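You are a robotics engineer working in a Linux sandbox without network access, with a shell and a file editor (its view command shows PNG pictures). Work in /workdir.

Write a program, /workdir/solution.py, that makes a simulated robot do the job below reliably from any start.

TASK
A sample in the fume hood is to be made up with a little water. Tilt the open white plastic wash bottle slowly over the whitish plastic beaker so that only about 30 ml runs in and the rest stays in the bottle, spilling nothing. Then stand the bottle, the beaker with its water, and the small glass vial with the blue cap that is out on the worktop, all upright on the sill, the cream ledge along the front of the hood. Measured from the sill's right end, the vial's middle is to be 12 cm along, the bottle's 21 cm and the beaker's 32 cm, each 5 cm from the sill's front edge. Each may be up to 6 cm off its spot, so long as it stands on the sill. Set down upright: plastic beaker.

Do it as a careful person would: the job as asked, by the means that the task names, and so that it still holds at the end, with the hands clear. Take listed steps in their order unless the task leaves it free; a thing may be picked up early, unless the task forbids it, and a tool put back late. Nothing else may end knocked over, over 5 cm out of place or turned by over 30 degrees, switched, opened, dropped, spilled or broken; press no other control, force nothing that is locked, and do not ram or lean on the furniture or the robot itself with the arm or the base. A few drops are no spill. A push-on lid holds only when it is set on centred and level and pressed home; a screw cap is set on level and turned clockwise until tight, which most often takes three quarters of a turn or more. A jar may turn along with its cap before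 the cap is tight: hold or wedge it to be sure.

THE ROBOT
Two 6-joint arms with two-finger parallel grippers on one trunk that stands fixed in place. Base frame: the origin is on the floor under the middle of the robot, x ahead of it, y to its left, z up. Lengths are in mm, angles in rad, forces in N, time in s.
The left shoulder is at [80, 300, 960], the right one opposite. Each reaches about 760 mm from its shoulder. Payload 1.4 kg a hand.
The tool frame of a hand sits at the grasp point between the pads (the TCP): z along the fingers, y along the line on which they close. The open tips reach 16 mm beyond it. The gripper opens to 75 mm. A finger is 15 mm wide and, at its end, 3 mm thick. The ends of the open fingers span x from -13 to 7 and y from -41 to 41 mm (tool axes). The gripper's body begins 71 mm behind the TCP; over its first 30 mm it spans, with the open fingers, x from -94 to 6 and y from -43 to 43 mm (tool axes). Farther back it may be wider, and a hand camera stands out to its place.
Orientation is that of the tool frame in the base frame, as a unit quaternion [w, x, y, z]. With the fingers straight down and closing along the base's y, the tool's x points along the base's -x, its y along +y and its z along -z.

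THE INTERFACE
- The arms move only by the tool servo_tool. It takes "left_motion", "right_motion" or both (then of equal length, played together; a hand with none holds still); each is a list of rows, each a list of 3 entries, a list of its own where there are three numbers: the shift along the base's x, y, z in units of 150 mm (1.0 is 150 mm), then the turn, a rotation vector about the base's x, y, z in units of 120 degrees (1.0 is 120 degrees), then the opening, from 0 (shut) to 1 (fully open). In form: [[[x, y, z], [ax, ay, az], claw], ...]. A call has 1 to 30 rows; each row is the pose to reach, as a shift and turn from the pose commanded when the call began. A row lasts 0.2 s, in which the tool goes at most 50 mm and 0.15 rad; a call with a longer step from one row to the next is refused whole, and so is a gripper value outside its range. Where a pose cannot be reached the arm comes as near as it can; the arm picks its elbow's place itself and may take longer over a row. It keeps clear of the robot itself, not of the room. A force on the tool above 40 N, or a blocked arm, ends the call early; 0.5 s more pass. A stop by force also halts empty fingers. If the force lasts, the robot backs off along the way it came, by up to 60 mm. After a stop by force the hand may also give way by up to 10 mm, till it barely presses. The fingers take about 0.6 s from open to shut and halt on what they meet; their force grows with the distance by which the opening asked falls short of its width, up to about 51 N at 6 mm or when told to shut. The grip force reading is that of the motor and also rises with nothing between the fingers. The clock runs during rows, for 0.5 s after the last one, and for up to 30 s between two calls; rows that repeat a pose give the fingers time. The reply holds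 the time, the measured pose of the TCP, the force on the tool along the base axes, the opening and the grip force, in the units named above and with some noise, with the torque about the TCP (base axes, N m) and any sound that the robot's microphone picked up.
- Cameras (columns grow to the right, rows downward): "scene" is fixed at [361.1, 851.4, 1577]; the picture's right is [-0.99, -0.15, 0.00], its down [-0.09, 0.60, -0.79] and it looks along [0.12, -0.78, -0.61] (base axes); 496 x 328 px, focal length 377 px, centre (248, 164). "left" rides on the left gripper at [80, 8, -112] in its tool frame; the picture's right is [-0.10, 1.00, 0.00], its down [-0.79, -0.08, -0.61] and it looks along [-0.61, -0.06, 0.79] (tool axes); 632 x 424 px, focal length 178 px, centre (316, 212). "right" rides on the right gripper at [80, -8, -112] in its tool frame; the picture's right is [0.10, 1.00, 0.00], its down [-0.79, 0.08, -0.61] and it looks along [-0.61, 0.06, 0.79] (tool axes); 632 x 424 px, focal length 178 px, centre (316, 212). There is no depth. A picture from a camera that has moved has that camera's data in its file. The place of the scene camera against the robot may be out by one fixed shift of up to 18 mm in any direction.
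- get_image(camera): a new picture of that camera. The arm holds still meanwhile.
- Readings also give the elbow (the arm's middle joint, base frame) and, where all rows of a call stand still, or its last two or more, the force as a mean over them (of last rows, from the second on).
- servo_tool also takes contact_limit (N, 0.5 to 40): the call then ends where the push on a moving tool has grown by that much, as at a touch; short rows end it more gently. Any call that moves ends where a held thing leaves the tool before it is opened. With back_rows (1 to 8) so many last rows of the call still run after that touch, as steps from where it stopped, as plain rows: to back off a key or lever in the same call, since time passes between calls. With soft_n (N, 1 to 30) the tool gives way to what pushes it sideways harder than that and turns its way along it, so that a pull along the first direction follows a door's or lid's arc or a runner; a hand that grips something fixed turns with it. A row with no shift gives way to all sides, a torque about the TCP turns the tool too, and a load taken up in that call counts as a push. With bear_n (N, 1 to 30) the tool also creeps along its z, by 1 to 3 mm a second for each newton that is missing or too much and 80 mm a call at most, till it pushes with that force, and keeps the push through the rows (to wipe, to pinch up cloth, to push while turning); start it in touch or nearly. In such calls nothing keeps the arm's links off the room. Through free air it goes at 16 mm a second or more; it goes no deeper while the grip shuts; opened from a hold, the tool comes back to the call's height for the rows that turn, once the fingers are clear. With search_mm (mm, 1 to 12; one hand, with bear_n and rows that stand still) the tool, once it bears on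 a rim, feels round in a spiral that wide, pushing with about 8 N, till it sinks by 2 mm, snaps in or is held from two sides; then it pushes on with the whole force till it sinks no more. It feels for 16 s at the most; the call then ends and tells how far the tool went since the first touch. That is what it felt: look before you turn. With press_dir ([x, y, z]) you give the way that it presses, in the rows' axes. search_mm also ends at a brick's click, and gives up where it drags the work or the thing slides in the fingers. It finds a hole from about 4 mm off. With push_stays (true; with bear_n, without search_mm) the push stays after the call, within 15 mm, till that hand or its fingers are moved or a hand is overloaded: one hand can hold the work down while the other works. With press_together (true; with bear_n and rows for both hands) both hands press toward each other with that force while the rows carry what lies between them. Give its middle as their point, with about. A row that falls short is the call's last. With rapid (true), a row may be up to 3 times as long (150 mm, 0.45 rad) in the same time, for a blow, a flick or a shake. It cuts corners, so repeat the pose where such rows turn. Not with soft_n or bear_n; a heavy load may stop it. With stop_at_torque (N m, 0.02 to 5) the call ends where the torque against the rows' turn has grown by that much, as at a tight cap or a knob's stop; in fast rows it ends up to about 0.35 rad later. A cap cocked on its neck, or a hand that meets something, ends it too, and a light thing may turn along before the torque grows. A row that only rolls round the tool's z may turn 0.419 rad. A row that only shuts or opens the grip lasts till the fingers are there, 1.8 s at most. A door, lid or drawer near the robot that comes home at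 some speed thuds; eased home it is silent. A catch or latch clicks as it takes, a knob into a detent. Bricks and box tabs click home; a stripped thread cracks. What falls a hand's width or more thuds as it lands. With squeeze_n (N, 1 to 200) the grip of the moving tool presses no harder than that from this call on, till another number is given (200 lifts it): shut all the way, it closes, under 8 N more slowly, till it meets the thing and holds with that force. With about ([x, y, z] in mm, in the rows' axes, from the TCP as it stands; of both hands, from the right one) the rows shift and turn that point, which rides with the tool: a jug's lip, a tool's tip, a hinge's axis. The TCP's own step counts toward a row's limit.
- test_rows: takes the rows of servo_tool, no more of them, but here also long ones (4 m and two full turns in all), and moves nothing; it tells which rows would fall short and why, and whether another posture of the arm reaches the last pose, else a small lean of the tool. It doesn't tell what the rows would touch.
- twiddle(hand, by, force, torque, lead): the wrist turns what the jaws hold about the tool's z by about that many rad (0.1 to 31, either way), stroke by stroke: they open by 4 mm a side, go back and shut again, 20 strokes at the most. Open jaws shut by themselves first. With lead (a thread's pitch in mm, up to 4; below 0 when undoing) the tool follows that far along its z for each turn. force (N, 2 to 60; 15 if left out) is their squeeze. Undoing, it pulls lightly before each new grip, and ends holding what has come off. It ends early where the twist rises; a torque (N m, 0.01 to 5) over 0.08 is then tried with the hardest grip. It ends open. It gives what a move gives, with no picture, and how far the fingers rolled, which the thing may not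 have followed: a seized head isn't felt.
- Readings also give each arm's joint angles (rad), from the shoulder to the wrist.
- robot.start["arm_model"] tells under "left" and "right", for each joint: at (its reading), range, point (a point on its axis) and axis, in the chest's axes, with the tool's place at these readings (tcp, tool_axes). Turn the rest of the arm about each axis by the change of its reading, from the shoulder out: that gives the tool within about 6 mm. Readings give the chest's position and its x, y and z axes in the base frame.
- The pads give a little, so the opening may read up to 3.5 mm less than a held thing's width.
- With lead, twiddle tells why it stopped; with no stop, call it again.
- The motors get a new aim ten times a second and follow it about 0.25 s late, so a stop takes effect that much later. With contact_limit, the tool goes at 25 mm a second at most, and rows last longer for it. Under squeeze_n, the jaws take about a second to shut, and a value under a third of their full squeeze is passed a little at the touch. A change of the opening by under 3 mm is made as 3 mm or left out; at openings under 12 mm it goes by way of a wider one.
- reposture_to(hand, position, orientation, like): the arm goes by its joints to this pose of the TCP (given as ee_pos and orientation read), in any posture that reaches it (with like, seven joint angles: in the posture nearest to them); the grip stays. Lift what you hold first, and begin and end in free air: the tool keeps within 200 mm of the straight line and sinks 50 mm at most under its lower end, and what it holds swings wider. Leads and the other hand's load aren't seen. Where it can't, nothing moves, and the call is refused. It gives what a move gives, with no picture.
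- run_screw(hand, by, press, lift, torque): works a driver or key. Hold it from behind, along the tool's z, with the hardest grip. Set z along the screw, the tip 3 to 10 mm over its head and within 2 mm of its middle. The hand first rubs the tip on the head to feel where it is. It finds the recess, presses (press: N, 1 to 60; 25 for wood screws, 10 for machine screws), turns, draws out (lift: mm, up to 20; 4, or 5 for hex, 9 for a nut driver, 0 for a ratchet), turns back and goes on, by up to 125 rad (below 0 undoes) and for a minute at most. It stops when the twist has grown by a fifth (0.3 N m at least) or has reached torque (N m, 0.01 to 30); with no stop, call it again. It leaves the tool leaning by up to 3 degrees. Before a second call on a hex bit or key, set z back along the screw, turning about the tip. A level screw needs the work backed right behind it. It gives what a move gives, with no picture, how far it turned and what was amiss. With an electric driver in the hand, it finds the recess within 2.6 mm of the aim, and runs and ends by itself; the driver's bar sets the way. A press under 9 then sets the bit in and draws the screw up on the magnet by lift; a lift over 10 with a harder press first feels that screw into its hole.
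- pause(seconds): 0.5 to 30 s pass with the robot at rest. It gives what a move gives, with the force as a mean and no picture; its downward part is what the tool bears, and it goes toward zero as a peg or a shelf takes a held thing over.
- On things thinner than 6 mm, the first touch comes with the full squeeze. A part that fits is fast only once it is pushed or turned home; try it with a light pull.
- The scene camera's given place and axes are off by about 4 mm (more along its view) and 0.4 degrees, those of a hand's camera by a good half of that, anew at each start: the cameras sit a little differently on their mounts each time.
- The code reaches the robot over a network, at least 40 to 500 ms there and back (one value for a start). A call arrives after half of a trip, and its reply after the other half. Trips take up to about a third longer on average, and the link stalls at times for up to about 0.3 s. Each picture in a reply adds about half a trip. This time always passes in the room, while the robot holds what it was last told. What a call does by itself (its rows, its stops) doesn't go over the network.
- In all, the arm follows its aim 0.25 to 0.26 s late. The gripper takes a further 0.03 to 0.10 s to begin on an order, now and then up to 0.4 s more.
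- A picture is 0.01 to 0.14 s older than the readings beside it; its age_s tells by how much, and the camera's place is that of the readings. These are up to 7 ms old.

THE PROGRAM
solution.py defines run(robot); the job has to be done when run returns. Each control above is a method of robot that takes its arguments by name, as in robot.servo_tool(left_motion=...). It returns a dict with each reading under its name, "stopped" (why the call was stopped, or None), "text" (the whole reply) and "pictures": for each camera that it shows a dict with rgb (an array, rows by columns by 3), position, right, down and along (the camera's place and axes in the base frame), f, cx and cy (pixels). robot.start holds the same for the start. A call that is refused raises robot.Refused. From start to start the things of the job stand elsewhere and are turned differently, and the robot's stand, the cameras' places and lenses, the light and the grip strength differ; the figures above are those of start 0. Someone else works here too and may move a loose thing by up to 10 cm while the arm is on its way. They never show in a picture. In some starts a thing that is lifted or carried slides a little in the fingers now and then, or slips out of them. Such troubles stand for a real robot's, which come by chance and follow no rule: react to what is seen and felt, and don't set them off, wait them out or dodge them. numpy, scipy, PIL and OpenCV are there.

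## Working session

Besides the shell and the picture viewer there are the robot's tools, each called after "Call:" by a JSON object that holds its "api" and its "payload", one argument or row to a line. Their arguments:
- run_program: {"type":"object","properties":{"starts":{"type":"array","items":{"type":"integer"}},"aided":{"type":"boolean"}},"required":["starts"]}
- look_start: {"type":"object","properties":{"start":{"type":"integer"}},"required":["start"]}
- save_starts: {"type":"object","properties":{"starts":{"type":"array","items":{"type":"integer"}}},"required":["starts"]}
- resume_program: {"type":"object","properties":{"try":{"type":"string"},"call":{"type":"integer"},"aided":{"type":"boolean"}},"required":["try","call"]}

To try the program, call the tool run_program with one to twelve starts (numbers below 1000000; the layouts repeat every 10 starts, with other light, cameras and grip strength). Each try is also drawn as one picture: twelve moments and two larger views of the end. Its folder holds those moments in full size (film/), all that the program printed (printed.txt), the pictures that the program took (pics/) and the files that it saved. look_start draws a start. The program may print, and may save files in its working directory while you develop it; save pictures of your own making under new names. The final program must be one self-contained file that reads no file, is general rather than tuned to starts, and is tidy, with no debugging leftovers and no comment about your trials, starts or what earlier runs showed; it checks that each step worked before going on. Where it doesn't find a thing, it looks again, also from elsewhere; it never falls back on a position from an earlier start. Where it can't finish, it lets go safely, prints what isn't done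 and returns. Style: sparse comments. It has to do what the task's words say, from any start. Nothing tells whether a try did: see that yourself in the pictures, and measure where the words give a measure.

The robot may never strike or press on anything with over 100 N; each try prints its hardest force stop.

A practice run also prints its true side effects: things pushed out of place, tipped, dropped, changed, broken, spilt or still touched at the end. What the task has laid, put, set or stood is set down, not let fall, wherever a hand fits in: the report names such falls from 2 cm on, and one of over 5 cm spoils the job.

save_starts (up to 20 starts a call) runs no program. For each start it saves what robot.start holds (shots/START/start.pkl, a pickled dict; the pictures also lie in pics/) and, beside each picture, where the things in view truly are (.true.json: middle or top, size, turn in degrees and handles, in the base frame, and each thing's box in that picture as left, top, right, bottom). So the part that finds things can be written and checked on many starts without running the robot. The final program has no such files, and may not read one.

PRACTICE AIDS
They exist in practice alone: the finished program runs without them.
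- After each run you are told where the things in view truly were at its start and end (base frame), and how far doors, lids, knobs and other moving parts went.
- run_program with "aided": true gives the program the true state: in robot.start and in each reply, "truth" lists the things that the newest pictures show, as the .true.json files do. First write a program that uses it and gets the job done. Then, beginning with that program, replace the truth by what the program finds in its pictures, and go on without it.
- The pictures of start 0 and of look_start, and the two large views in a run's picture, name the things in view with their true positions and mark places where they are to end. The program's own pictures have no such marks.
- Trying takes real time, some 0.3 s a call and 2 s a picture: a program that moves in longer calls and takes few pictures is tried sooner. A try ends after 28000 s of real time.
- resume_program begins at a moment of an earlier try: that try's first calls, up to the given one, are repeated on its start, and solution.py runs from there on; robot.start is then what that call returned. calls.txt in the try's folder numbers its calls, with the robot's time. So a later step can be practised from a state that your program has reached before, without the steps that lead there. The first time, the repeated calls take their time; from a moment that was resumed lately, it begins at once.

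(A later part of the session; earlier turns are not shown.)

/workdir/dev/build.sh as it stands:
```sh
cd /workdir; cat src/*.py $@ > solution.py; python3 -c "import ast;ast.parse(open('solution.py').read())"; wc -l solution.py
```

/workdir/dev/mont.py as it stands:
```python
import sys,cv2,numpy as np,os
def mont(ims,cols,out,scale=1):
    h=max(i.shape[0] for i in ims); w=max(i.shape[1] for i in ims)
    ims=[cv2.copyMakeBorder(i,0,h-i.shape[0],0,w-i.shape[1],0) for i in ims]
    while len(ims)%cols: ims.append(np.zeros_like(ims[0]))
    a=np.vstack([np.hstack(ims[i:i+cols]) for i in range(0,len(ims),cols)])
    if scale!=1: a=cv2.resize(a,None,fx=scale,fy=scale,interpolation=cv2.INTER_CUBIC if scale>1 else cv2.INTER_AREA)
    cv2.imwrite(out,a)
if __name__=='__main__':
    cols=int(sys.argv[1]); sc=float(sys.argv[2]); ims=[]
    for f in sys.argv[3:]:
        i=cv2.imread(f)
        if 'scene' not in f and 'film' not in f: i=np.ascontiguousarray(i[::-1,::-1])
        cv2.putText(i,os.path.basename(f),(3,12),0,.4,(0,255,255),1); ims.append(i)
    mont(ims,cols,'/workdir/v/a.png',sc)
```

```bash
cd /workdir; cat src/a_base.py src/b_view.py src/c_things.py
```

```text
"""Pours 30 ml from the wash bottle into the beaker, then stands both and the vial on the sill.

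Places are in the hood frame, in mm: its origin is the right end of the sill's front edge,
x points into the hood, y along the sill to the left, z up.
"""
import cv2
import numpy as np
from scipy.ndimage import gaussian_filter1d
from scipy.optimize import least_squares
from scipy.spatial.transform import Rotation

UP = np.array([0.0, 0.0, 1.0])
SILL_EDGES = np.array([[91.2, 0.0], [9.2, 0.0], [-8.1, -34.8], [-8.4, -61.4]])
SILL_BACK = SILL_EDGES[0, 0]
WORKTOP, CLUTTER = -22.0, 88.0
BORE, NECK, BOTTOM = 35.5, 12.0, 3.1
DOSE = 30.0
HIDDEN, FINGER, FREE = 0, 1, 2


class Failed(Exception):
    pass


class Blocked(Failed):
    pass


def unit(v):
    return v / np.maximum(np.linalg.norm(v, axis=-1, keepdims=True), 1e-9)


def rot(vector):
    return Rotation.from_rotvec(vector).as_matrix()


def rotvec(matrix):
    return Rotation.from_matrix(matrix).as_rotvec()


def angle(a, b):
    return np.degrees(np.arccos(np.clip(a @ b, -1, 1)))


def ease(t):
    t = np.clip(t, 0, 1)
    return t * t * (3 - 2 * t)


def swing(a, b):
    """The shortest rotation that takes direction a to direction b."""
    return rot(unit(np.cross(a, b)) * np.radians(angle(a, b)))


def heading(yaw, pitch):
    """Tool axes with the fingers pitched down from level and the camera under the hand."""
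    turn = Rotation.from_euler("ZY", [yaw, pitch], degrees=True).as_matrix()
    return turn @ np.array([[0.0, 0, 1], [0, 1, 0], [-1, 0, 0]])


def grid(*axes):
    return np.stack(np.meshgrid(*axes, indexing="ij"), -1).reshape(-1, len(axes))


def gripper_parts(width):
    """Corners of the fingers, the gripper's body and the wrist, in tool axes."""
    finger = np.vstack([grid([-8, 6], [0, 3], [16]), grid([-90, 6], [0, 24], [-62, -71])])
    finger = finger + [0, width / 2, 0]
    body = grid([-94, 6], [-43, 43], [-71, -101])
    return [finger, finger * [1, -1, 1], body, grid([-76, -12], [-32, 32], [-101, -190])]


def sample(image, uv):
    flat = uv.reshape(-1, 2).astype(np.float32)
    count = len(flat)
    flat = np.vstack([flat, np.zeros((1024 - count % 1024, 2), np.float32)])
    found = cv2.remap(image, flat.reshape(-1, 1024, 2), None, cv2.INTER_LINEAR)
    return found.reshape((-1,) + image.shape[2:])[:count].reshape(uv.shape[:-1] + image.shape[2:])


class View:
    """A hand camera's picture, with the gripper masked out."""

    def __init__(self, picture, tcp, tool, width):
        self.rgb = np.ascontiguousarray(picture["rgb"], np.uint8)
        self.focal, self.width = picture["f"], width
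        self.centre = np.array([picture["cx"], picture["cy"]]) - 0.5
        self.mount = (picture["position"] - tcp) @ tool
        self.mount_axes = np.array([picture[k] for k in ("right", "down", "along")]) @ tool
        self.set_tool(tcp, tool)
        self.smooth = cv2.GaussianBlur(self.rgb.astype(np.float32), (0, 0), 0.7)
        gx, gy = (cv2.Scharr(self.smooth, -1, i, 1 - i) / 32 for i in (1, 0))
        xx, yy, xy = (gx * gx).mean(2), (gy * gy).mean(2), (gx * gy).mean(2)
        self.tensor = np.dstack([xx, yy, xy])
        self.edge = np.dstack([xx - yy, 2 * xy]) / (xx + yy + 6)[..., None]
        self.mask = np.pad(np.full(np.subtract(xx.shape, 6), FREE, np.uint8), 3)
        for part, kind in zip(gripper_parts(width), (FINGER, FINGER, HIDDEN, HIDDEN)):
            self.mask = self.covered(tcp + part @ tool.T, kind)

    def set_tool(self, tcp, tool):
        self.tcp, self.tool = tcp, tool
        self.eye, self.axes = tcp + tool @ self.mount, self.mount_axes @ tool.T

    def covered(self, points, kind=HIDDEN):
        """The mask with the hull of these points covered."""
        if not len(points):
            return self.mask
        hull = cv2.convexHull(self.pixels(points).round().astype(np.int32))
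        return cv2.polylines(cv2.fillConvexPoly(self.mask.copy(), hull, kind), [hull], True, kind, 3)

    def pixels(self, points):
        local = (points - self.eye) @ self.axes.T
        return self.centre + self.focal * local[..., :2] / np.maximum(local[..., 2:], 1)

    def rays(self, uv):
        flat = (uv - self.centre) / self.focal
        return unit(np.concatenate([flat, np.ones_like(flat[..., :1])], -1) @ self.axes)

    def sees(self, points):
        ray = points - self.eye
        over_sill = self.eye[2] + ray[..., 2] * (SILL_BACK - self.eye[0]) / np.maximum(ray[..., 0], 1)
        clear = (points[..., 0] < SILL_BACK) | (over_sill > 1) | (points[..., 2] > 0)
        between = np.abs((points - self.tcp) @ self.tool[:, 1]) < self.width / 2 + 1
        return clear & (sample(self.mask, self.pixels(points)) >= np.where(between, FINGER, FREE))

    def agreement(self, uv, normal, edge=None):
        """Near 1 where the picture has an edge with that normal, below 0 where one crosses it."""
        found = sample(self.edge if edge is None else edge, uv)
        nx, ny = normal[..., 0], normal[..., 1]
        return found[..., 0] * (nx * nx - ny * ny) + found[..., 1] * 2 * nx * ny

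    def nearest_edges(self, uv, normal, reach):
        steps = np.arange(-reach, reach + 0.01, 0.25)
        xx, yy, xy = sample(self.tensor, uv[:, None] + steps[:, None] * normal[:, None]).transpose(2, 0, 1)
        nx, ny = normal[:, :1], normal[:, 1:]
        across = xx * nx * nx + yy * ny * ny + 2 * xy * nx * ny
        strength = np.sqrt(np.maximum(5 * across - 4 * (xx + yy), 0))
        peak = np.zeros_like(strength)
        peak[:, 1:-1] = (strength[:, 1:-1] >= strength[:, :-2]) & (strength[:, 1:-1] > strength[:, 2:])
        weight = 2 * peak * strength / (strength + 25)
        best = (weight * np.exp(-(steps / reach / 2) ** 2)).argmax(1)[:, None]
        top = np.take_along_axis(strength, best, 1)
        mass = (np.abs(steps - steps[best]) <= 1) * (np.maximum(strength - 0.6 * top, 0) + 1e-9)
        offset = (mass * steps).sum(1) / mass.sum(1)
        return uv + offset[:, None] * normal, np.take_along_axis(weight, best, 1)[:, 0]

    def segments(self, cargo):
        """The end rays and pixel lengths of the straight edges that are not the hand's or its cargo's."""
        found = cv2.createLineSegmentDetector().detect(cv2.cvtColor(self.rgb, cv2.COLOR_RGB2GRAY))[0]
        ends = np.zeros((0, 2, 2)) if found is None else found.reshape(-1, 2, 2)
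        length = np.linalg.norm(ends[:, 0] - ends[:, 1], axis=1)
        keep = (length > 18) & (sample(self.covered(self.tcp + cargo @ self.tool.T), ends.mean(1)) == FREE)
        return self.rays(ends[keep]), length[keep]


def room_axes(rays, length, guess, doubt):
    """The rotation near guess that puts the straight edges along its axes, and their length along each."""
    normal, middle = unit(np.cross(rays[:, 0], rays[:, 1])), unit(rays.sum(1))
    axes, rows = guess, np.arange(len(length))
    for spread in np.repeat(np.geomspace(doubt, 0.004, 5), 4):
        lever = np.sqrt(1.02 - (middle @ axes) ** 2)
        errors = normal @ axes / lever
        which = np.abs(errors).argmin(1)
        error, variance = errors[rows, which], spread ** 2 + (0.25 / length) ** 2
        fit = 1 / (1 + error ** 2 / variance)
        weight = length / 60 / variance * fit ** 2
        slope = np.cross(axes.T[which], normal) / lever[rows, which, None]
        stiffness = slope.T @ (weight[:, None] * slope) + np.eye(3) * 4 / doubt ** 2
        pull = slope.T @ (weight * error) + rotvec(axes @ guess.T) * 4 / doubt ** 2
        axes = rot(-np.linalg.solve(stiffness, pull)) @ axes
    return axes, np.bincount(which, length * fit, 3)


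def eye_over_sill(rays, length, guess, doubt):
    """The camera's x and z at which the edges along y fall on the sill's, and the dips of those that do."""
    normal, middle = unit(np.cross(rays[:, 0], rays[:, 1])), unit(rays.sum(1))
    along = np.abs(normal[:, 1]) < 0.005 + 0.5 / length
    dip, length = np.arctan2(-middle[along, 2], middle[along, 0]), length[along]
    dips = np.arange(0, 2.8, 0.0005)
    eye = guess
    for reach, count, spread in ((2.5 * doubt, 201, 0.005), (doubt / 10 + 1, 41, 0.003)):
        votes = np.sqrt(np.minimum(np.exp(-0.5 * ((dips[:, None] - dip) / spread) ** 2) @ length, 300))
        eyes = eye + grid(*[np.linspace(-reach, reach, count)] * 2)
        seen = np.arctan2(eyes[:, 1:] - SILL_EDGES[:, 1], SILL_EDGES[:, 0] - eyes[:, :1])
        support = np.interp(seen, dips, votes)
        best = (support.sum(1) - 1.5 * (((eyes - guess) / doubt) ** 2).sum(1)).argmax()
        eye = eyes[best]
    return eye, seen[best, support[best] > 4]


def sill_end(view):
    """The y at which the sill's cream front face gives way to the dark panel, or None."""
    y = view.eye[1] + np.arange(-350, 450, 2.0)
    face, under = (np.c_[x + 0 * y, y, z + 0 * y] for x, z in ((-4, -27), (-8, -48)))
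    seen = view.sees(face) & view.sees(under)
    light, dark = (sample(view.smooth, view.pixels(p[seen])).mean(1) + 8 for p in (face, under))
    contrast = np.log(light / dark)
    if len(contrast) < 100:
        return None
    on_sill = np.clip(contrast / np.percentile(contrast, 75), 0, 1) - 0.5
    end = np.cumsum(on_sill).argmin()
    if end < 10 or on_sill[end:].sum() < 20:
        return None
    return y[seen][end] + 1


class Vessel:
    """A round thing. Its outline is made of sides (radius, height, radius, height, count) and
    rings (radius, height, half the arc that faces the camera, count)."""

    def __init__(self, name, sides, rings, sure, spot, hold, pitch, opening, squeeze, weight, lean=1.0):
        self.name, self.sure, self.spot, self.lean = name, sure, np.array([50.0, spot, 0]), lean
        self.hold, self.pitch, self.opening, self.squeeze, self.weight = hold, pitch, opening, squeeze, weight
        rows = []
        for r1, z1, r2, z2, count in sides:
            for t, side in grid((np.arange(count) + 0.5) / count, [1, -1]):
                rows.append((r1 + (r2 - r1) * t, z1 + (z2 - z1) * t, (r2 - r1) / (z2 - z1), side, 0))
        for r, z, arc, count in rings:
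            rows += [(r, z, 0, 0, np.radians(arc) * ((2 * i + 1) / count - 1)) for i in range(count)]
        self.r, self.z, self.slope, self.side, self.around = np.array(rows).T
        self.radius, self.height = self.r.max(), self.z.max()
        self.steps = np.array([(r, self.z[self.r >= r].max()) for r in np.unique(self.r)])

    def hull(self, foot, axis):
        across = unit(np.cross(axis, [0.3, 1, 0.2]))
        ring = self.radius * rot(np.linspace(0, 2 * np.pi, 16)[:, None] * axis) @ across
        return np.vstack([foot + ring + z * axis for z in np.linspace(0, self.height, 4)])

    def distance(self, points, foot, axis):
        height = (points - foot) @ axis
        radial = np.linalg.norm(points - foot - height[:, None] * axis, axis=1)
        return np.linalg.norm(np.maximum(np.c_[radial, height][:, None] - self.steps, 0), axis=2).min()

    def outline(self, view, foot, axis):
        """Points of the outline, their pixels and the outline's normals there."""
        foot = foot[..., None, :]
        height = (view.eye - foot) @ axis
        front = view.eye - foot - height[..., None] * axis
        cosine = (self.r - self.slope * (self.z - height)) / np.linalg.norm(front, axis=-1)
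        around = np.where(self.side == 0, self.around, self.side * np.arccos(np.clip(cosine, -0.95, 0.95)))
        front = unit(front)
        out = np.cos(around)[..., None] * front + np.sin(around)[..., None] * np.cross(axis, front)
        points = foot + self.z[:, None] * axis + self.r[:, None] * out
        tangent = np.where(self.side[:, None] == 0, np.cross(axis, out), axis + self.slope[:, None] * out)
        uv = view.pixels(points)
        return points, uv, unit(view.pixels(points + 0.2 * tangent) - uv)[..., ::-1] * [1, -1]

    def score(self, view, foot, axis, edge=None):
        points, uv, normal = self.outline(view, foot, axis)
        seen = view.sees(points)
        total = (view.agreement(uv, normal, edge) * seen).sum(-1)
        return total / np.maximum(seen.sum(-1), 0.65 * len(self.r))

    def fit(self, view, foot, axis, doubt, lean, reaches=(4, 3, 2)):
        """Foot, axis and score of the best outline near a guess; doubt is in mm, lean in degrees."""
        across = unit(np.cross(axis, view.eye - foot))
        tilts = np.radians([across, np.cross(axis, across)])

        def pose(x):
            leaning = unit(axis + x[3:] @ tilts)
            return foot + x[:3] + 60 * (axis - leaning), leaning

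        x = np.zeros(5)
        for reach in reaches:
            points, uv, normal = self.outline(view, *pose(x))
            found, weight = view.nearest_edges(uv, normal, reach)
            weight = weight * view.sees(points) * 3 / reach

            def errors(x):
                miss = ((self.outline(view, *pose(x))[1] - found) * normal).sum(1) * weight
                return np.r_[np.sign(miss) * np.sqrt(np.log1p(miss ** 2)), x[:3] / doubt, x[3:] / lean]

            x = least_squares(errors, x, max_nfev=12).x
        return (*pose(x), self.score(view, *pose(x)))

    def search(self, view, feet, axes, doubt, lean, tries=5):
        """The best fit that starts from any of these feet and axes."""
        edge = cv2.GaussianBlur(view.edge, (0, 0), 1.3)
        starts = [(part + 60 * (axes[0] - axis), axis) for axis in axes
                  for part in np.array_split(feet, len(feet) // 2000 + 1)]
        scores = np.concatenate([self.score(view, part, axis, edge) for part, axis in starts])
        feet = np.vstack([part for part, _ in starts])
        axes = np.vstack([np.tile(axis, (len(part), 1)) for part, axis in starts])
        fits = []
        for _ in range(tries):
            best = scores.argmax()
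            fits.append(self.fit(view, feet[best], axes[best], doubt, lean))
            scores[np.linalg.norm(feet + 60 * axes - feet[best] - 60 * axes[best], axis=1) < 6] = -1
        return max(fits, key=lambda fit: fit[2])

    def search_near(self, view, foot, axis, span=12, lean=2):
        ray = unit(foot + 60 * axis - view.eye)
        across = unit(np.cross(ray, axis))
        steps = np.linspace(-span, span, 15)
        shifts = grid(steps, steps, [-span / 2, 0, span / 2]) @ [across, np.cross(ray, across), ray]
        return self.search(view, foot + shifts, [axis], span / 2, lean, tries=3)

    def search_everywhere(self, view):
        feet = np.vstack([grid(np.arange(SILL_BACK + self.radius - 8, 340, 4), np.arange(20, 440, 3), [WORKTOP]),
                          grid(np.arange(12, SILL_BACK, 4), np.arange(20, 440, 3), [0])])
        feet = feet[view.sees(feet + 0.85 * self.height * UP)]
        if self is VIAL:
            red, green, blue = sample(view.smooth, view.pixels(feet + 74 * UP)).T
            feet = feet[(blue - red > 0.25 * (blue + red) + 5) & (green - red > 0.35 * (blue - red))]
        if not len(feet):
            return self.spot, UP, 0.0
        axes = [UP]
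        if self.lean > 3:
            axes += [unit(UP + 0.1 * np.array(way)) for way in ((1, 0, 0), (-1, 0, 0), (0, 1, 0), (0, -1, 0))]
        return self.search(view, feet, axes, np.array([6, 6, 3]), self.lean, tries=8)


BOTTLE = Vessel("wash bottle",
                [(37, 8, 37, 87, 22), (36.3, 93, 31, 97.3, 2), (31, 97.3, 15.5, 108, 4), (13.2, 113, 13.2, 125, 5)],
                [(13.2, 127, 180, 18), (33, 2.8, 45, 10)],
                sure=0.54, spot=210, hold=74, pitch=24, opening=75, squeeze=30, weight=1.1)
BEAKER = Vessel("beaker", [(29.3, 10, 30.8, 86, 14)], [(34, 92, 180, 40), (29.3, 4, 70, 10)],
                sure=0.66, spot=320, hold=58, pitch=34, opening=75, squeeze=15, weight=0.5, lean=6.0)
VIAL = Vessel("vial", [(13.5, 4, 13.5, 48, 8), (12.5, 64, 12.5, 81, 5)],
              [(12.5, 82.7, 75, 7), (12.5, 62.7, 75, 7), (13.5, 47.7, 55, 4), (13.5, 18.5, 55, 4), (12, 0.3, 60, 4)],
              sure=0.4, spot=120, hold=66, pitch=28, opening=48, squeeze=20, weight=0.25)
VESSELS = BOTTLE, BEAKER, VIAL
```

```bash
cd /workdir; cat src/d_arm.py src/e_plan.py
```

```text
class Arm:
    """One arm. Each look refines its joints' zero errors and the hood's place against it."""

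    JOINTS = [0, 1, 3, 4, 5, 6]
    FRICTION = np.array([3.5, 9, 9.5, 8, 5.5, 5]) / 1e3
    GIVE = np.array([15, 15, 15, 95, 95, 95]) / 1e6
    DRIFT = np.diag(np.square([0.0005, 0.0012, 0.0012, 0.003, 0.002, 0.002, 0.3, 0.3, 0.3]))
    UNKNOWN = np.diag(np.square([0.2, 0.015, 0.02, 0.035, 0.035, 0.035, 300, 300, 300]))

    def __init__(self, robot, hand):
        self.robot, self.hand = robot, hand
        model, chest = robot.start["arm_model"][hand], np.array(robot.start["chest position"])
        self.axes = unit(np.array(model["axis"])[self.JOINTS])
        self.points = np.array(model["point"])[self.JOINTS] + chest
        self.zero = np.array(model["at"])[self.JOINTS]
        self.low, self.high = np.array(model["range"])[self.JOINTS].T
        self.low[2] = 0.26
        self.zero_tcp = np.array(model["tcp"]) + chest
        self.zero_tool = Rotation.from_matrix(np.array(model["tool_axes"]).T).as_matrix()
        self.errors, self.origin, self.doubt = np.zeros(6), np.zeros(3), self.UNKNOWN
        self.bias, self.load, self.claw, self.girth = np.zeros(6), 0.0, 1.0, 42.0
        self.read(robot.start)
        self.aim, self.looked = self.reading, self.q
        self.vessel = self.grasp = None

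    def cargo(self):
        """Points round the held vessel, in tool axes."""
        return self.vessel.hull(*self.grasp) if self.vessel else np.zeros((0, 3))

    def holds(self):
        return self.vessel is not None and self.width > 2 * self.vessel.radius - 14

    def chain(self, q):
        tool, shift, axes, points = np.eye(3), np.zeros(3), [], []
        for turn, axis, point in zip(rot(self.axes * (q - self.zero)[:, None]), self.axes, self.points):
            axes.append(tool @ axis)
            points.append(tool @ point + shift)
            shift, tool = shift + tool @ (point - turn @ point), tool @ turn
        return tool @ self.zero_tcp + shift, tool @ self.zero_tool, np.array(axes), np.array(points)

    def solve(self, tcp, tool, q, errors=0.0):
        for _ in range(30):
            at, facing, axes, points = self.chain(q + errors)
            gap = np.r_[tcp - at, 200 * rotvec(tool @ facing.T)]
            miss = np.linalg.norm(gap)
            if miss < 0.02:
                break
            slope = np.hstack([np.cross(axes, at - points), 200 * axes])
            step = np.linalg.solve(slope @ slope.T + (1 + miss) * np.eye(6), slope @ gap)
            q = np.clip(q + step / max(1, 2 * np.abs(step).max()), self.low, self.high)
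        return q, miss

    def joints_for(self, tcp, tool, q):
        return self.solve(tcp + self.origin, tool, q, self.errors)

    def pose(self, q=None):
        tcp, tool = self.chain((self.q if q is None else q) + self.errors)[:2]
        return tcp - self.origin, tool

    def read(self, reply):
        w, x, y, z = reply[self.hand + "_orientation"]
        self.reading = np.array(reply[self.hand + "_ee_pos"]), Rotation.from_quat([x, y, z, w]).as_matrix()
        self.q = self.solve(*self.reading, np.array(reply[self.hand + "_joint angles"])[self.JOINTS])[0]
        self.width, self.news = reply[self.hand + "_width"], reply["text"]

    def picture(self):
        view = View(self.robot.get_image(camera=self.hand)["pictures"][self.hand], *self.reading, self.width)
        view.set_tool(*self.pose())
        return view

    def correct(self, view, turns, shifts, gaps, spreads):
        """Kalman step: the camera has to turn about turns, and shift along shifts, by gaps."""
        axes, points = self.chain(self.q + self.errors)[2:]
        slope = np.hstack([np.array(turns) @ axes.T + shifts @ np.cross(axes, view.eye + self.origin - points).T,
                           -np.array(shifts)])
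        gain = self.doubt @ slope.T @ np.linalg.inv(slope @ self.doubt @ slope.T + np.diag(np.square(spreads)))
        change = gain @ gaps
        self.errors, self.origin = self.errors + change[:6], self.origin + change[6:]
        self.doubt = self.doubt - gain @ slope @ self.doubt
        view.set_tool(*self.pose())

    def align(self, view, turn_doubt=0.03, shift_doubt=8):
        """Square the view with the room and set it against the sill; gives the number of sill edges seen."""
        self.doubt = self.doubt + self.DRIFT * np.clip(np.linalg.norm(self.q - self.looked), 0.03, 1)
        self.looked = self.q
        rays, length = view.segments(self.cargo())
        if len(length) < 10:
            return 0
        axes, support = room_axes(rays, length, np.eye(3), turn_doubt)
        spreads = 0.002 + 1.5 / (support.sum() - support + 1)
        self.correct(view, np.eye(3), np.zeros((3, 3)), -rotvec(axes), spreads)
        eye, dips = eye_over_sill(rays @ axes, length, view.eye[[0, 2]], shift_doubt)
        if len(dips):
            across = np.c_[np.sin(dips), 0 * dips, np.cos(dips)]
            self.correct(view, 0 * across, across, across[:, [0, 2]] @ (eye - view.eye[[0, 2]]), [1.0] * len(dips))
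        return len(dips)

    def look(self):
        view = self.picture()
        self.align(view)
        return view

    def sag(self, q, load):
        tcp, _, axes, points = self.chain(q)
        return load * self.GIVE * np.cross(axes, tcp - points)[:, 2]

    def send(self, aims, **options):
        leaning = "leant on" in self.news
        for first in range(0, len(aims), 30):
            tcp, tool = self.aim
            part = aims[first:first + 30]
            rows = [[((p - tcp) / 150).tolist(), (rotvec(r @ tool.T) / np.radians(120)).tolist(), self.claw]
                    for p, r in part]
            try:
                reply = self.robot.servo_tool(**{self.hand + "_motion": rows}, **options)
            except self.robot.Refused as refusal:
                raise Failed(f"a move was refused: {refusal}") from refusal
            self.read(reply)
            self.aim = self.reading if reply["stopped"] else part[-1]
            if reply["stopped"]:
                raise Failed(f"the {self.hand} arm {reply['stopped']}")
            if "leant on" in reply["text"] and not leaning:
                self.girth += 6
                raise Failed(f"the {self.hand} arm touched something")

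    def follow(self, poses, load=None, learn=True):
        """Go through the poses, one a row, aiming off for the joints' friction and for the load."""
        loads = np.linspace(self.load, self.load if load is None else load, len(poses) + 1)
        q = mark = self.q
        lead = self.solve(*self.aim, q)[0] - q - self.sag(q, self.load)
        way, aims = np.zeros(6), []
        for (tcp, tool), load in zip(poses + poses[-1:] * 2, np.r_[loads[1:], loads[-1], loads[-1]]):
            q, miss = self.joints_for(tcp, tool, q)
            if miss > 12:
                raise Failed(f"a pose is out of the {self.hand} arm's reach")
            moved = np.abs(q - mark) > 0.002
            way, mark = np.where(moved, np.sign(q - mark), way), np.where(moved, q, mark)
            lead = lead + np.abs(way) * np.clip(self.bias + way * self.FRICTION - lead, -0.01, 0.01)
            aims.append(self.chain(np.clip(q + lead + self.sag(q, load), self.low - 0.05, self.high))[:2])
        self.load = loads[-1]
        self.send(aims)
        if learn:
            self.bias = np.clip(self.bias + np.abs(way) * np.clip(0.6 * (q - self.q), -0.008, 0.008), -0.02, 0.02)

    def move(self, tcp, tool, speed=25, turn=0.08, **options):
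        """A smooth straight move; speed is in mm a row, turn in rad a row."""
        at, facing = self.pose()
        shift, twist = tcp - at, rotvec(tool @ facing.T)
        count = int(np.ceil(1.4 * max(1.5, np.linalg.norm(shift) / speed, np.linalg.norm(twist) / turn)))
        self.follow([(at + k * shift, rot(k * twist) @ facing) for k in ease(np.arange(1, count + 1) / count)],
                    **options)

    def grip(self, opening, **options):
        self.claw = opening / 75
        self.send([self.aim] * 3, **options)

    def wait(self, seconds):
        self.read(self.robot.pause(seconds=seconds))


def clearance(arm, tcp, tool, width, others, cargo=np.zeros((0, 3))):
    """How near the hand, its cargo and the forearm come to the hood and to other vessels."""
    points = [cargo, grid([70, 90], [-10, 10], [-122, -102]) + [0, -8 if arm.hand == "right" else 8, 0]]
    for part in gripper_parts(width):
        i, j = np.triu_indices(len(part))
        points += [part[i] + t * (part[j] - part[i]) for t in (0.0, 0.25, 0.5, 0.75)]
    points = tcp + np.vstack(points) @ tool.T
    forearm = np.linspace(arm.points[0] - arm.origin, tcp + tool @ [-53, 0, -167], 40)

    def from_wall(points):
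        return np.hypot(np.maximum(-10 - points[:, 0], 0), np.maximum(points[:, 1] - 8, 0)).min()

    x, _, z = points.T
    from_sill = np.hypot(np.maximum(np.abs(x - 41) - 50, 0), np.maximum(z, 0)).min()
    return min(from_sill, z.min() - WORKTOP, from_wall(points), from_wall(forearm) - arm.girth,
               *(vessel.distance(points, *place) for vessel, place in others.items()))


def reachable(arm, poses, spare=6):
    q = arm.q
    for tcp, tool in poses:
        tcp = tcp + spare * unit(tcp + arm.origin - arm.points[1])
        q, miss = arm.joints_for(tcp, tool, arm.joints_for(tcp, tool, q)[0])
        if miss > 0.5 or np.min([q - arm.low, arm.high - q]) < 0.03:
            return False
    return True


def best_pose(arm, options, width, others):
    """Of (cost, tcp, tool) options, the reachable pose whose way in and out is clearest for its cost."""
    rated = []
    for cost, tcp, tool in options:
        gap = min(clearance(arm, tcp - back * tool[:, 2], tool, width, others) for back in (0, 30, 60, 100))
        if gap > 3:
            rated.append((cost - min(gap, 15), tcp, tool))
    for _, tcp, tool in sorted(rated, key=lambda option: option[0]):
        if reachable(arm, [(tcp - 100 * tool[:, 2], tool), (tcp, tool), (tcp + 50 * UP, tool)]):
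            return tcp, tool
    raise Blocked(f"the {arm.hand} hand has no clear way in")


def retained(tilt):
    """The ml that stay in the bottle at this tilt in degrees."""
    z = np.arange(BOTTOM + 0.25, BOTTLE.height, 0.5)
    radius = np.interp(z, [91, 96, 109], [BORE, 32.7, NECK])
    t = np.radians(tilt)
    weir = 109 if tilt > 90 else BOTTLE.height
    line = np.clip((NECK - (weir - z) / np.tan(t)) / radius, -1, 1)
    return 0.5 * np.sum(radius ** 2 * (np.arccos(line) - line * np.sqrt(1 - line ** 2))) / 1e3


def tilt_for(volume):
    tilts = np.arange(125.0, 30, -0.5)
    return np.interp(volume, [retained(tilt) for tilt in tilts], tilts)


def arc(view, foot, axis, degrees):
    """Directions out from the axis, counted from the side that faces the camera."""
    front = unit(np.cross(np.cross(axis, view.eye - foot), axis))
    return rot(np.radians(degrees)[:, None] * axis) @ front


def on_base(view, foot, axis):
    """The bottle's foot, moved along the axis till the dark band round its base is where it belongs."""
    z = np.arange(9, -2, -0.05)
    ring = foot + 33 * arc(view, foot, axis, np.arange(-35, 36, 2)) + z[:, None, None] * axis
    shade = np.median(sample(view.smooth, view.pixels(ring)).mean(2), 1)
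    dark = shade < 0.85 * np.maximum.accumulate(shade)
    return foot + (z[dark.argmax()] - BOTTOM) * axis if dark.any() else foot


def water_level(sights, highest):
    """The water's height in the bottle from several (view, foot, axis), or None.

    The surface is lighter than what shows behind its far edge; its near edge may go either way.
    """
    levels = np.arange(BOTTOM + 5, highest, 0.1)

    def step(view, foot, axis, middle):
        out = BORE * arc(view, foot, axis, middle + np.arange(-55, 56, 2))
        edge = foot + out + (levels[:, None] - out[:, 2] / axis[2])[..., None] * axis
        green = np.log(sample(view.smooth, view.pixels(edge))[..., 1] + 10)
        return np.tanh(-225 * gaussian_filter1d(green, 9, axis=0, order=1))

    score = np.mean([step(*sight, 180) + 0.5 * np.abs(step(*sight, 0)) for sight in sights], (0, 2))
    peak = (np.abs(levels - levels[score.argmax()]) < 2) * np.maximum(score - 0.7 * score.max(), 0)
    return np.average(levels, weights=peak) if score.max() > 0.7 else None


def cords_on_sill(view, standing):
    """The points of the sill's top that a dark cord is seen to cover."""
    for vessel, place in standing.items():
        view.mask = view.covered(vessel.hull(*place))
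    x = np.arange(6, 90, 2.0)
    points = grid(x, np.arange(70, 440, 2.0), [3])
    shade = sample(view.smooth, view.pixels(points)).mean(1).reshape(len(x), -1)
    dark = shade < 0.5 * cv2.morphologyEx(shade, cv2.MORPH_CLOSE, np.ones((1, 21), np.uint8))
    return points[dark.ravel() & view.sees(points) & (unit(view.eye - points)[:, 2] > 0.4)]


def free_spot(vessel, cords, others):
    """The place nearest to the vessel's spot that keeps clear of cords and other vessels."""
    play = max(43 - vessel.radius, 0)
    spots = grid(np.arange(50 - play, 50.1 + play), vessel.spot[1] + np.arange(-46, 47), [0])
    cost = np.linalg.norm((spots - vessel.spot) * [1.5, 1, 1], axis=1)
    cost += 1e3 * (np.linalg.norm(spots - vessel.spot, axis=1) > 46)
    if len(cords):
        gap = np.linalg.norm(spots[:, None, :2] - cords[:, :2], axis=2).min(1) - vessel.r[vessel.z < 15].max()
        cost += 10 * np.maximum(8 - gap, 0)
    for other, (foot, _) in others.items():
        gap = np.linalg.norm((spots - foot)[:, :2], axis=1) - vessel.radius - other.radius
        cost += (foot[0] < SILL_BACK + 10) * (3 * np.maximum(24 - gap, 0) + 10 * np.maximum(12 - gap, 0))
    return spots[cost.argmin()]


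class Pour:
    """Hand poses that tilt the held bottle's lip over a rim, toward a bearing.

    The hand also rises by twist degrees round the bottle, which takes the lower finger
    out of the stream and away from the rim.
    """

    def __init__(self, grasp, rim, bearing, twist, start):
        self.grasp = grasp
        self.way = np.array([np.cos(np.radians(bearing)), np.sin(np.radians(bearing)), 0])
        self.aim, self.twist, self.start = rim - 6 * self.way + 50 * UP, twist, start

    def pose(self, tilt):
        part, (foot, held) = min(tilt / self.start, 1), self.grasp
        t, twist = np.radians([tilt, self.twist * ease(part)])
        side = unit(np.cross(held, np.cross([0, 1, 0], held)))
        under = np.cos(twist) * side + np.sin(twist) * np.cross(side, held)
        axis, down = np.cos(t) * UP + np.sin(t) * self.way, np.cos(t) * self.way - np.sin(t) * UP
        tool = np.array([axis, down, np.cross(axis, down)]).T @ [held, under, np.cross(held, under)]
        lip = self.aim - (1 - part) * np.array([25, 105, 0])
        lip[2] = 6 * np.logaddexp(lip[2] / 6, (CLUTTER + BOTTLE.height * np.cos(t) + BOTTLE.radius * np.sin(t)) / 6)
        return lip - tool @ (foot + BOTTLE.height * held), tool

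    def path(self, first, last, step):
        count = int(np.ceil(1.4 * abs(last - first) / step)) + 1
        return [self.pose(first + k * (last - first)) for k in ease(np.arange(1, count + 1) / count)]


def plan_pour(arm, beaker, start, end):
    rim = beaker[0] + BEAKER.height * beaker[1]
    options = grid([26, 22, 19, 16, 13], np.arange(80, 141, 5))
    for twist, bearing in sorted(options, key=lambda option: 0.2 * abs(option[1] - 115) - option[0]):
        pour = Pour(arm.grasp, rim, bearing, twist, start)
        while min(clearance(arm, *pour.pose(t), arm.width, {BEAKER: beaker}) for t in (start, end)) < 18:
            pour.aim = pour.aim + 3 * UP
            if pour.aim[2] > rim[2] + 90:
                break
        else:
            poses = [pour.pose(t) for t in np.linspace(end + 3, 0, 10)]
            if reachable(arm, poses) and min(clearance(arm, *pose, arm.width, {}) for pose in poses) > 8:
                return pour
    raise Blocked("the beaker stands where the bottle can't be tilted over it")
```

```bash
cd /workdir; cat src/f_job.py
```

```text
class Job:
    LOOKOUTS = {"right": [(-5, 130, 172, 12, 52), (20, 200, 175, 5, 45), (10, 110, 165, 30, 42)],
                "left": [(-60, 490, 150, -32, 50), (-25, 420, 162, -25, 52), (0, 370, 170, -40, 45)]}
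    YAWS = {"right": 14, "left": -28}

    def __init__(self, robot):
        self.arms = self.left, self.right = Arm(robot, "left"), Arm(robot, "right")
        self.standing, self.homes, self.cords = {}, {}, {arm: [] for arm in self.arms}
        self.full, self.poured, self.lag = None, 0.0, -0.2

    def find_hood(self):
        left, right = self.left, self.right
        left.move(np.array([min(left.pose()[0][0], 270), 310, 1030]), heading(-10, 55), speed=30)
        right.move(np.array([min(right.pose()[0][0], 250), right.pose()[0][1], 1030]), heading(0, 50), speed=30)
        for y, yaw in ((-200, 15), (-300, 5), (-90, 0)):
            right.errors, right.origin, right.doubt = np.zeros(6), np.zeros(3), Arm.UNKNOWN
            right.move(np.array([260, y, 1070]), heading(yaw, 50), speed=30)
            right.origin = np.array([470.0, y, 900])
            view = right.picture()
            rays, length = view.segments(right.cargo())
            guesses = [room_axes(rays, length, rot(np.radians(turn) * UP), 0.08) for turn in range(-24, 25, 8)]
            right.errors[0] = -rotvec(max(guesses, key=lambda guess: guess[1].sum())[0]) @ right.axes[0]
            view.set_tool(*right.pose())
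            end = sill_end(view) if right.align(view, 0.08, 100) >= 3 else None
            if end is not None:
                right.correct(view, np.zeros((1, 3)), np.array([[0.0, 1, 0]]), [-end], [4])
                break
        else:
            raise Failed("the sill wasn't found")
        turn = rot(right.errors[0] * right.axes[0])
        apart = left.points[0] - right.points[0]
        left.errors[0] = right.errors[0] * (left.axes[0] @ right.axes[0])
        left.origin = right.origin + apart - turn @ apart
        left.doubt = np.diag(np.square([0.025, 0.015, 0.02, 0.035, 0.035, 0.035, 20, 8, 8]))
        left.align(left.picture(), 0.08, 25)

    def travel(self, arm, tcp, tool, speed=20, floor=-50):
        """Go to a pose along the lowest way that is clear."""
        at, facing = arm.pose()
        twist = rotvec(tool @ facing.T)

        def gap(place, part):
            return clearance(arm, place, rot(part * twist) @ facing, arm.width, self.standing, arm.cargo())

        need = min(13, gap(at, 0), gap(tcp, 1)) - 1
        for height in [floor, *np.arange(max(floor, min(at[2], tcp[2])) + 20, 215, 15)]:
            first, last = (np.r_[p[:2], max(p[2], height)] for p in (at, tcp))
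            if all(gap(first + k * (last - first), k) > need for k in np.linspace(0, 1, 15)):
                break
        if first[2] > at[2] + 2:
            arm.move(first, facing, speed)
        if last[2] > tcp[2] + 2:
            arm.move(last, tool, speed)
        arm.move(tcp, tool, speed)

    def park(self, arm, which=0):
        *place, yaw, pitch = self.LOOKOUTS[arm.hand][which]
        arm.claw = 1.0
        if np.linalg.norm(arm.pose()[0] - place) > 8:
            self.travel(arm, np.array(place, float), heading(yaw, pitch), 24)

    def survey(self, arm, which):
        self.park(arm, which)
        view, seen = arm.look(), {}
        carried = self.left.vessel, self.right.vessel
        fits = {vessel: vessel.search_everywhere(view) for vessel in VESSELS if vessel not in carried}
        for vessel, (foot, axis, score) in sorted(fits.items(), key=lambda item: -item[1][2]):
            if score > vessel.sure and all(np.linalg.norm(foot - place) > 30 for place, _ in seen.values()):
                seen[vessel] = foot, axis
        self.standing.update(seen)
        self.cords[arm].append(cords_on_sill(view, self.standing))
        return seen

    def find(self, arm, vessel):
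        for which in range(3):
            if vessel in self.survey(arm, which):
                return self.standing[vessel]
        raise Blocked(f"the {vessel.name} wasn't found")

    def others(self, vessel):
        return {other: place for other, place in self.standing.items() if other is not vessel}

    def spot(self, arm, vessel):
        cords, others = np.vstack(self.cords[arm]), self.others(vessel)
        if vessel is BOTTLE and not self.in_place(BEAKER):
            others[BEAKER] = free_spot(BEAKER, cords, {}), UP
        return free_spot(vessel, cords, others)

    def in_place(self, vessel):
        foot, axis = self.standing.get(vessel, (np.full(3, 1e3), UP))
        return (np.linalg.norm(foot - vessel.spot) < 52 and abs(foot[2]) < 8 and angle(axis, UP) < 4.5
                and abs(foot[0] - 50) < 52 - 0.8 * vessel.radius)

    def in_hand(self, arm, view):
        """Refit the held vessel; gives its foot and axis in the hood frame."""
        vessel, (foot, axis) = arm.vessel, arm.grasp
        guess = view.tcp + view.tool @ foot, view.tool @ axis
        foot, axis, score = vessel.fit(view, *guess, 3, 1.5 if vessel is VIAL else 4, (3, 3, 2))
        *moved, better = vessel.search_near(view, *guess, 16, 6)
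        if better > score + 0.1:
            foot, axis, score = *moved, better
        if score < 0.6 * vessel.sure or not arm.holds():
            raise Failed(f"the {vessel.name} isn't seen in the hand")
        arm.grasp = (foot - view.tcp) @ view.tool, axis @ view.tool
        return foot, axis

    def pick(self, arm, vessel):
        foot, axis = self.find(arm, vessel)
        axis = axis if vessel.lean > 3 else UP
        options = [(0.15 * abs(turn) + 2.5 * abs(tip), foot + vessel.hold * axis,
                    swing(UP, axis) @ heading(self.YAWS[arm.hand] + turn, vessel.pitch + tip))
                   for turn, tip in grid(np.arange(-32, 33, 4), [-6, -3, 0, 3, 7])]
        tcp, tool = best_pose(arm, options, vessel.opening, self.others(vessel))
        upright = swing(axis, UP) @ tool
        arm.claw = vessel.opening / 75
        self.travel(arm, tcp - 100 * tool[:, 2], tool)

        def sight():
            view = arm.look()
            foot, axis, score = vessel.search_near(view, *self.standing[vessel], 14, vessel.lean)
            if score < 0.85 * vessel.sure:
                raise Failed(f"the {vessel.name} isn't where it was")
            grip = foot + vessel.hold * axis
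            axis = axis if vessel.lean > 3 else UP
            self.standing[vessel] = grip - vessel.hold * axis, axis
            self.cords[arm].append(cords_on_sill(view, self.standing))
            return grip, swing(UP, axis) @ upright, (grip - view.tcp) @ view.tool

        grip, tool, offset = sight()
        for back, speed in ((65, 10), (45, 6), (45, 3), (45, 3), (2, 4)):
            if speed != 3 or abs(offset[1]) > 1.5:
                arm.move(grip - back * tool[:, 2], tool, speed, learn=back > 2)
                grip, tool, offset = sight()
        if np.linalg.norm(offset) > 12:
            raise Failed(f"the hand didn't get to the {vessel.name}")
        arm.grip(0, squeeze_n=vessel.squeeze)
        tcp, tool = arm.pose()
        if abs(arm.width - 2 * vessel.radius + 4) > 9:
            raise Failed(f"the fingers missed the {vessel.name}")
        foot, axis = self.standing.pop(vessel)
        arm.vessel, arm.grasp, self.homes[vessel] = vessel, ((foot - tcp) @ tool, axis @ tool), foot
        arm.move(tcp + 3 * UP, tool, 1, load=vessel.weight, learn=False)
        arm.move(tcp + (22 - foot[2]) * UP, tool, 8)
        if self.in_hand(arm, arm.look())[0][2] < foot[2] + 8:
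            raise Failed(f"the {vessel.name} didn't come up")

    def upright(self, arm, yaw):
        """The tool's axes at which the held vessel is upright."""
        tool = heading(yaw, arm.vessel.pitch)
        return swing(tool @ arm.grasp[1], UP) @ tool

    def volume(self):
        """The ml in the held bottle, read at three places and leans."""
        arm, sights = self.right, []
        for y, lean in ((170, 0.02), (157, 0.05), (144, -0.01)):
            tool = self.upright(arm, self.YAWS[arm.hand])
            tool = rot(lean * tool[:, 1]) @ tool
            places = [np.array([x, y, CLUTTER + 4]) - tool @ arm.grasp[0] for x in (110, 95, 80, 65)]
            tcp = next((place for place in places if reachable(arm, [(place, tool)], 12)), places[-1])
            self.travel(arm, tcp, tool, 12, tcp[2] - 10)
            arm.wait(1.5)
            view = arm.look()
            foot, axis = self.in_hand(arm, view)
            foot, axis, _ = BOTTLE.fit(view, on_base(view, foot, axis), axis, 1, 1.5, (1.2, 1.2))
            sights.append((view, on_base(view, foot, axis), axis))
        section = np.pi * BORE ** 2 / 1e3
        level = water_level(sights, 65 if self.full is None else BOTTOM + self.full / section + 3)
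        if level is None:
            raise Failed("the water in the bottle can't be seen")
        volume = section * (level - BOTTOM)
        self.full = self.full or volume
        self.poured = self.full - volume
        return volume

    def tip(self, onset, end):
        """Tilt the bottle over the beaker as far as end and back; gives the tilt reached."""
        arm, start = self.right, onset - 12
        watched = self.find(self.left, BEAKER)
        self.travel(arm, *plan_pour(arm, watched, start, end).pose(0), 12)
        view = arm.look()
        view.mask = view.covered(BOTTLE.hull(*self.in_hand(arm, view)))
        *beaker, score = BEAKER.search_near(view, *watched, 20, 5)
        if score < 0.85 * BEAKER.sure:
            raise Failed("the beaker isn't where it was")
        pour = plan_pour(arm, beaker, start, end)
        # The aim is kept against this view, so that it follows later corrections of the arm's model.
        seen_from, aim = arm.q, (pour.aim - view.tcp) @ view.tool
        arm.move(*pour.pose(0), 12)
        try:
            for first, last, step in ((0, start, 2.5), (start, onset - 3.5, 0.7)):
                arm.follow(pour.path(first, last, step))
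                foot, axis = self.in_hand(arm, arm.look())
                tcp, tool = arm.pose(seen_from)
                pour.grasp, pour.aim = arm.grasp, tcp + tool @ aim
                if np.linalg.norm(foot + BOTTLE.height * axis - pour.aim) > 22:
                    raise Failed("the bottle's mouth isn't over the beaker")
                arm.move(*pour.pose(last), 2, 0.008)
            foot, _, score = BEAKER.search_near(self.left.look(), *watched, 10, 2)
            if score < 0.75 * BEAKER.sure or np.linalg.norm(foot - watched[0]) > 8:
                raise Failed("the beaker has been moved")
            arm.follow(pour.path(onset - 3.5, end, 0.3))
            arm.wait(3)
            return angle(self.in_hand(arm, arm.look())[1], UP)
        finally:
            tilt = angle(arm.pose()[1] @ pour.grasp[1], UP)
            arm.follow(pour.path(tilt, min(tilt, start), 1.2) + pour.path(min(tilt, start), 0, 2.5))

    def dose(self):
        """Pour in portions: the first stays short and shows how the flow answers to the tilt."""
        arm = self.right
        if not arm.vessel:
            self.pick(arm, BOTTLE)
        volume = self.volume()
        for _ in range(5):
            if self.poured > DOSE - 3:
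                return
            foot, axis = arm.grasp
            if -foot @ axis > BOTTLE.hold + 10 or angle(heading(0, BOTTLE.pitch) @ axis, UP) > 9:
                raise Blocked("the bottle has slid in the fingers")
            goal = self.full - (DOSE if self.poured > 5 else DOSE - 5)
            reached = self.tip(tilt_for(volume) + min(self.lag, 0), tilt_for(goal) + self.lag)
            before, volume = volume, self.volume()
            lag = reached - tilt_for(volume)
            self.lag = self.lag + 0.6 * (lag - self.lag) if before - volume > 2 else max(self.lag + 0.4, lag)

    def put_down(self, arm, spot):
        vessel, foot = arm.vessel, arm.grasp[0]
        tools = [(0.15 * abs(turn), self.upright(arm, self.YAWS[arm.hand] + turn)) for turn in range(-32, 33, 4)]
        _, tool = best_pose(arm, [(cost, spot - tool @ foot, tool) for cost, tool in tools],
                            vessel.opening, self.others(vessel))
        self.travel(arm, np.r_[spot[:2], 22] - tool @ foot, tool, 12)
        for height, speed in ((8, 4), (-3, 1.5), (-4, 1.5), (-6, 1.5), (None, 0)):
            above = self.in_hand(arm, arm.look())[0][2] - spot[2]
            if height is None or (height < 0 and above < 2.5):
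                break
            foot, axis = arm.grasp
            tool = swing(tool @ axis, UP) @ tool
            arm.move(spot + height * UP - tool @ foot, tool, speed, 0.05, learn=height > 0)
        if above > 8:
            raise Failed(f"the {vessel.name} doesn't come down")
        self.standing[vessel] = spot, UP
        self.release(arm)

    def release(self, arm):
        """Let the weight go, open the fingers and draw them straight back."""
        opening = arm.vessel.opening if arm.holds() else 75
        if arm.load:
            arm.follow([arm.pose()] * 3, load=0, learn=False)
        arm.vessel = None
        arm.grip(75 * arm.claw or opening)
        tcp, tool = arm.pose()
        arm.move(tcp - 40 * tool[:, 2], tool, 4, learn=False)
        arm.move(tcp - 100 * tool[:, 2], tool, 12)

    def stand(self, vessel, arm):
        if not arm.vessel:
            self.pick(arm, vessel)
        self.put_down(arm, self.spot(arm, vessel))
        *self.standing[vessel], score = vessel.search_near(arm.look(), *self.standing[vessel], 14, vessel.lean)
        if score < vessel.sure or not self.in_place(vessel):
            raise Failed(f"the {vessel.name} doesn't stand right")
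        self.park(arm)

    def attempt(self, step, *arguments):
        """Run a step. After trouble, draw back the empty hands and give the trouble."""
        try:
            step(*arguments)
            return None
        except Failed as trouble:
            print(f"{step.__name__}: {trouble}")
            for arm in self.arms:
                arm.wait(1)
                if step != self.release and not arm.holds() and (arm.vessel or arm.pose()[0][2] < 100):
                    self.attempt(self.release, arm)
            return trouble

    def put_back(self, arm):
        for _ in range(3):
            if arm.vessel:
                self.attempt(self.put_down, arm, self.homes[arm.vessel])
        if not arm.vessel:
            self.attempt(self.park, arm)

    def bring(self, vessel):
        """Stand a vessel on its spot, with the other hand if the first can't; else put it back."""
        arms = [arm for arm in self.arms if arm.vessel in (None, vessel)][::1 if vessel is BEAKER else -1]
        for _ in range(5 if arms else 0):
            trouble = self.attempt(self.stand, vessel, arms[0])
            if not trouble:
                return
            if isinstance(trouble, Blocked):
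                self.put_back(arms[0])
                arms = arms if arms[0].vessel else arms[::-1]
        for arm in arms:
            self.put_back(arm)

    def review(self):
        """Look at the sill afresh; gives the vessels that aren't seen in their places."""
        missing = list(VESSELS)
        for arm, which in ((self.right, 0), (self.left, 0), (self.right, 1), (self.right, 2)):
            if missing and not arm.vessel:
                try:
                    seen = self.survey(arm, which)
                except Failed:
                    continue
                missing = [vessel for vessel in missing if vessel not in seen or not self.in_place(vessel)]
        return missing

    def do(self):
        """Gives what is left undone."""
        if all(self.attempt(self.find_hood) for _ in range(2)):
            return ["the whole job, as the sill wasn't found"]
        for _ in range(6):
            trouble = self.attempt(self.dose)
            if not trouble:
                break
            if isinstance(trouble, Blocked):
                self.put_back(self.right)
        missing = VESSELS
        for _ in range(2):
            for vessel in missing:
                self.bring(vessel)
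            missing = self.review()
            if not missing:
                break
        for arm in self.arms:
            if not arm.vessel:
                tcp, tool = arm.pose()
                self.attempt(self.travel, arm, np.r_[-70, tcp[1:]], tool)
        undone = [f"the {vessel.name} doesn't stand on its spot" for vessel in missing]
        if abs(self.poured - DOSE) > 6:
            undone.insert(0, f"{self.poured:.0f} ml were poured instead of {DOSE:.0f}")
        return undone


def run(robot):
    job = Job(robot)
    undone = job.do()
    print("Not done: " + "; ".join(undone) if undone else f"Done, with about {job.poured:.0f} ml in the beaker.")
```

```bash
cd /workdir; sh dev/build.sh dev/hook.py; python3 -c "import solution; print('ok')"; cat dev/loc.py; cat dev/tr.sh
```

```text
1042 solution.py
ok
import sys,pickle,glob; sys.path.insert(0,'/workdir/dev')
exec(''.join(open(f).read() for f in sorted(glob.glob('/workdir/src/[a-e]_*.py'))))
from mont import mont
np.set_printoptions(precision=1,suppress=True,linewidth=170)
OFF={0:(0,0),1:(0,0),2:(-100,50),3:(-100,0),4:(-50,0),5:(-100,50),6:(-100,0),7:(-50,0),8:(-100,0),9:(-50,0)}
def origin(s): return np.array([505+OFF[s%10][0],-260+OFF[s%10][1],918.])
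def truth(s): return dict(bottle=np.array([147,125,-22.]) if s%10==1 else np.array([143,106,-22.]),beaker=np.array([135.3,291.5,-20]),vial=np.array([215,120,-22.]))
def draw(v,uvs,box=None,s=4,flip=True,cols=((0,255,0),(0,0,255),(255,0,255),(0,255,255)),text=''):
    al=np.vstack(uvs)
    if box is None: box=np.r_[np.maximum(al.min(0)-8,0),np.minimum(al.max(0)+8,v.rgb.shape[1::-1])]
    x0,y0,x1,y1=box
    M=np.array([[s,0,-s*x0],[0,s,-s*y0]],float)
    im=cv2.warpAffine(np.ascontiguousarray(v.rgb[...,::-1]),M,(int((x1-x0)*s),int((y1-y0)*s)),flags=cv2.INTER_CUBIC)
    for j,u in enumerate(uvs):
        for p in u: cv2.circle(im,(int(round((p[0]-x0)*s)),int(round((p[1]-y0)*s))),1,cols[j%len(cols)],-1)
    im=np.ascontiguousarray(im[::-1,::-1]) if flip else im
    cv2.putText(im,text,(3,12),0,.42,(0,255,255),1); return im
class Fake:
    def __init__(s,st): s.start=pickle.load(open(f'/workdir/shots/{st%20}/start.pkl','rb'))
    def get_image(s,camera): return {'pictures':{camera:s.pic}}
def replay(arm,e):
    arm.robot.pic=e['pic']
    if 'state' in e: arm.read(e['state'])
    else: arm.reading=(e['p'],e['R']); arm.q=e['q']; arm.width=e['w']
    return arm.picture()
def load(run): return pickle.load(open(f'/workdir/runs/{run}/log.pkl','rb'))
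def view(e):
    v=View(e['pic'],e['p'],e['R'],e['w']); v.set_tool(*e['pose']); return v
VS={'wash bottle':BOTTLE,'beaker':BEAKER,'vial':VIAL}
# usage: tr.sh run from to [pattern-to-drop]
awk -v a=$2 -v b=$3 '{n=substr($1,2)+0; if(n>=a&&n<=b)print}' /workdir/runs/$1/trace.txt | grep -v "${4:-\] look}" | sed 's/do>attempt>//; s/dose>//; s/stand>//; s/>travel//; s/find>survey>//; s/np.float64//g; s/  */ /g; s/\[ /[/g; s/wash bottle/bottle/' | cut -c1-200
```

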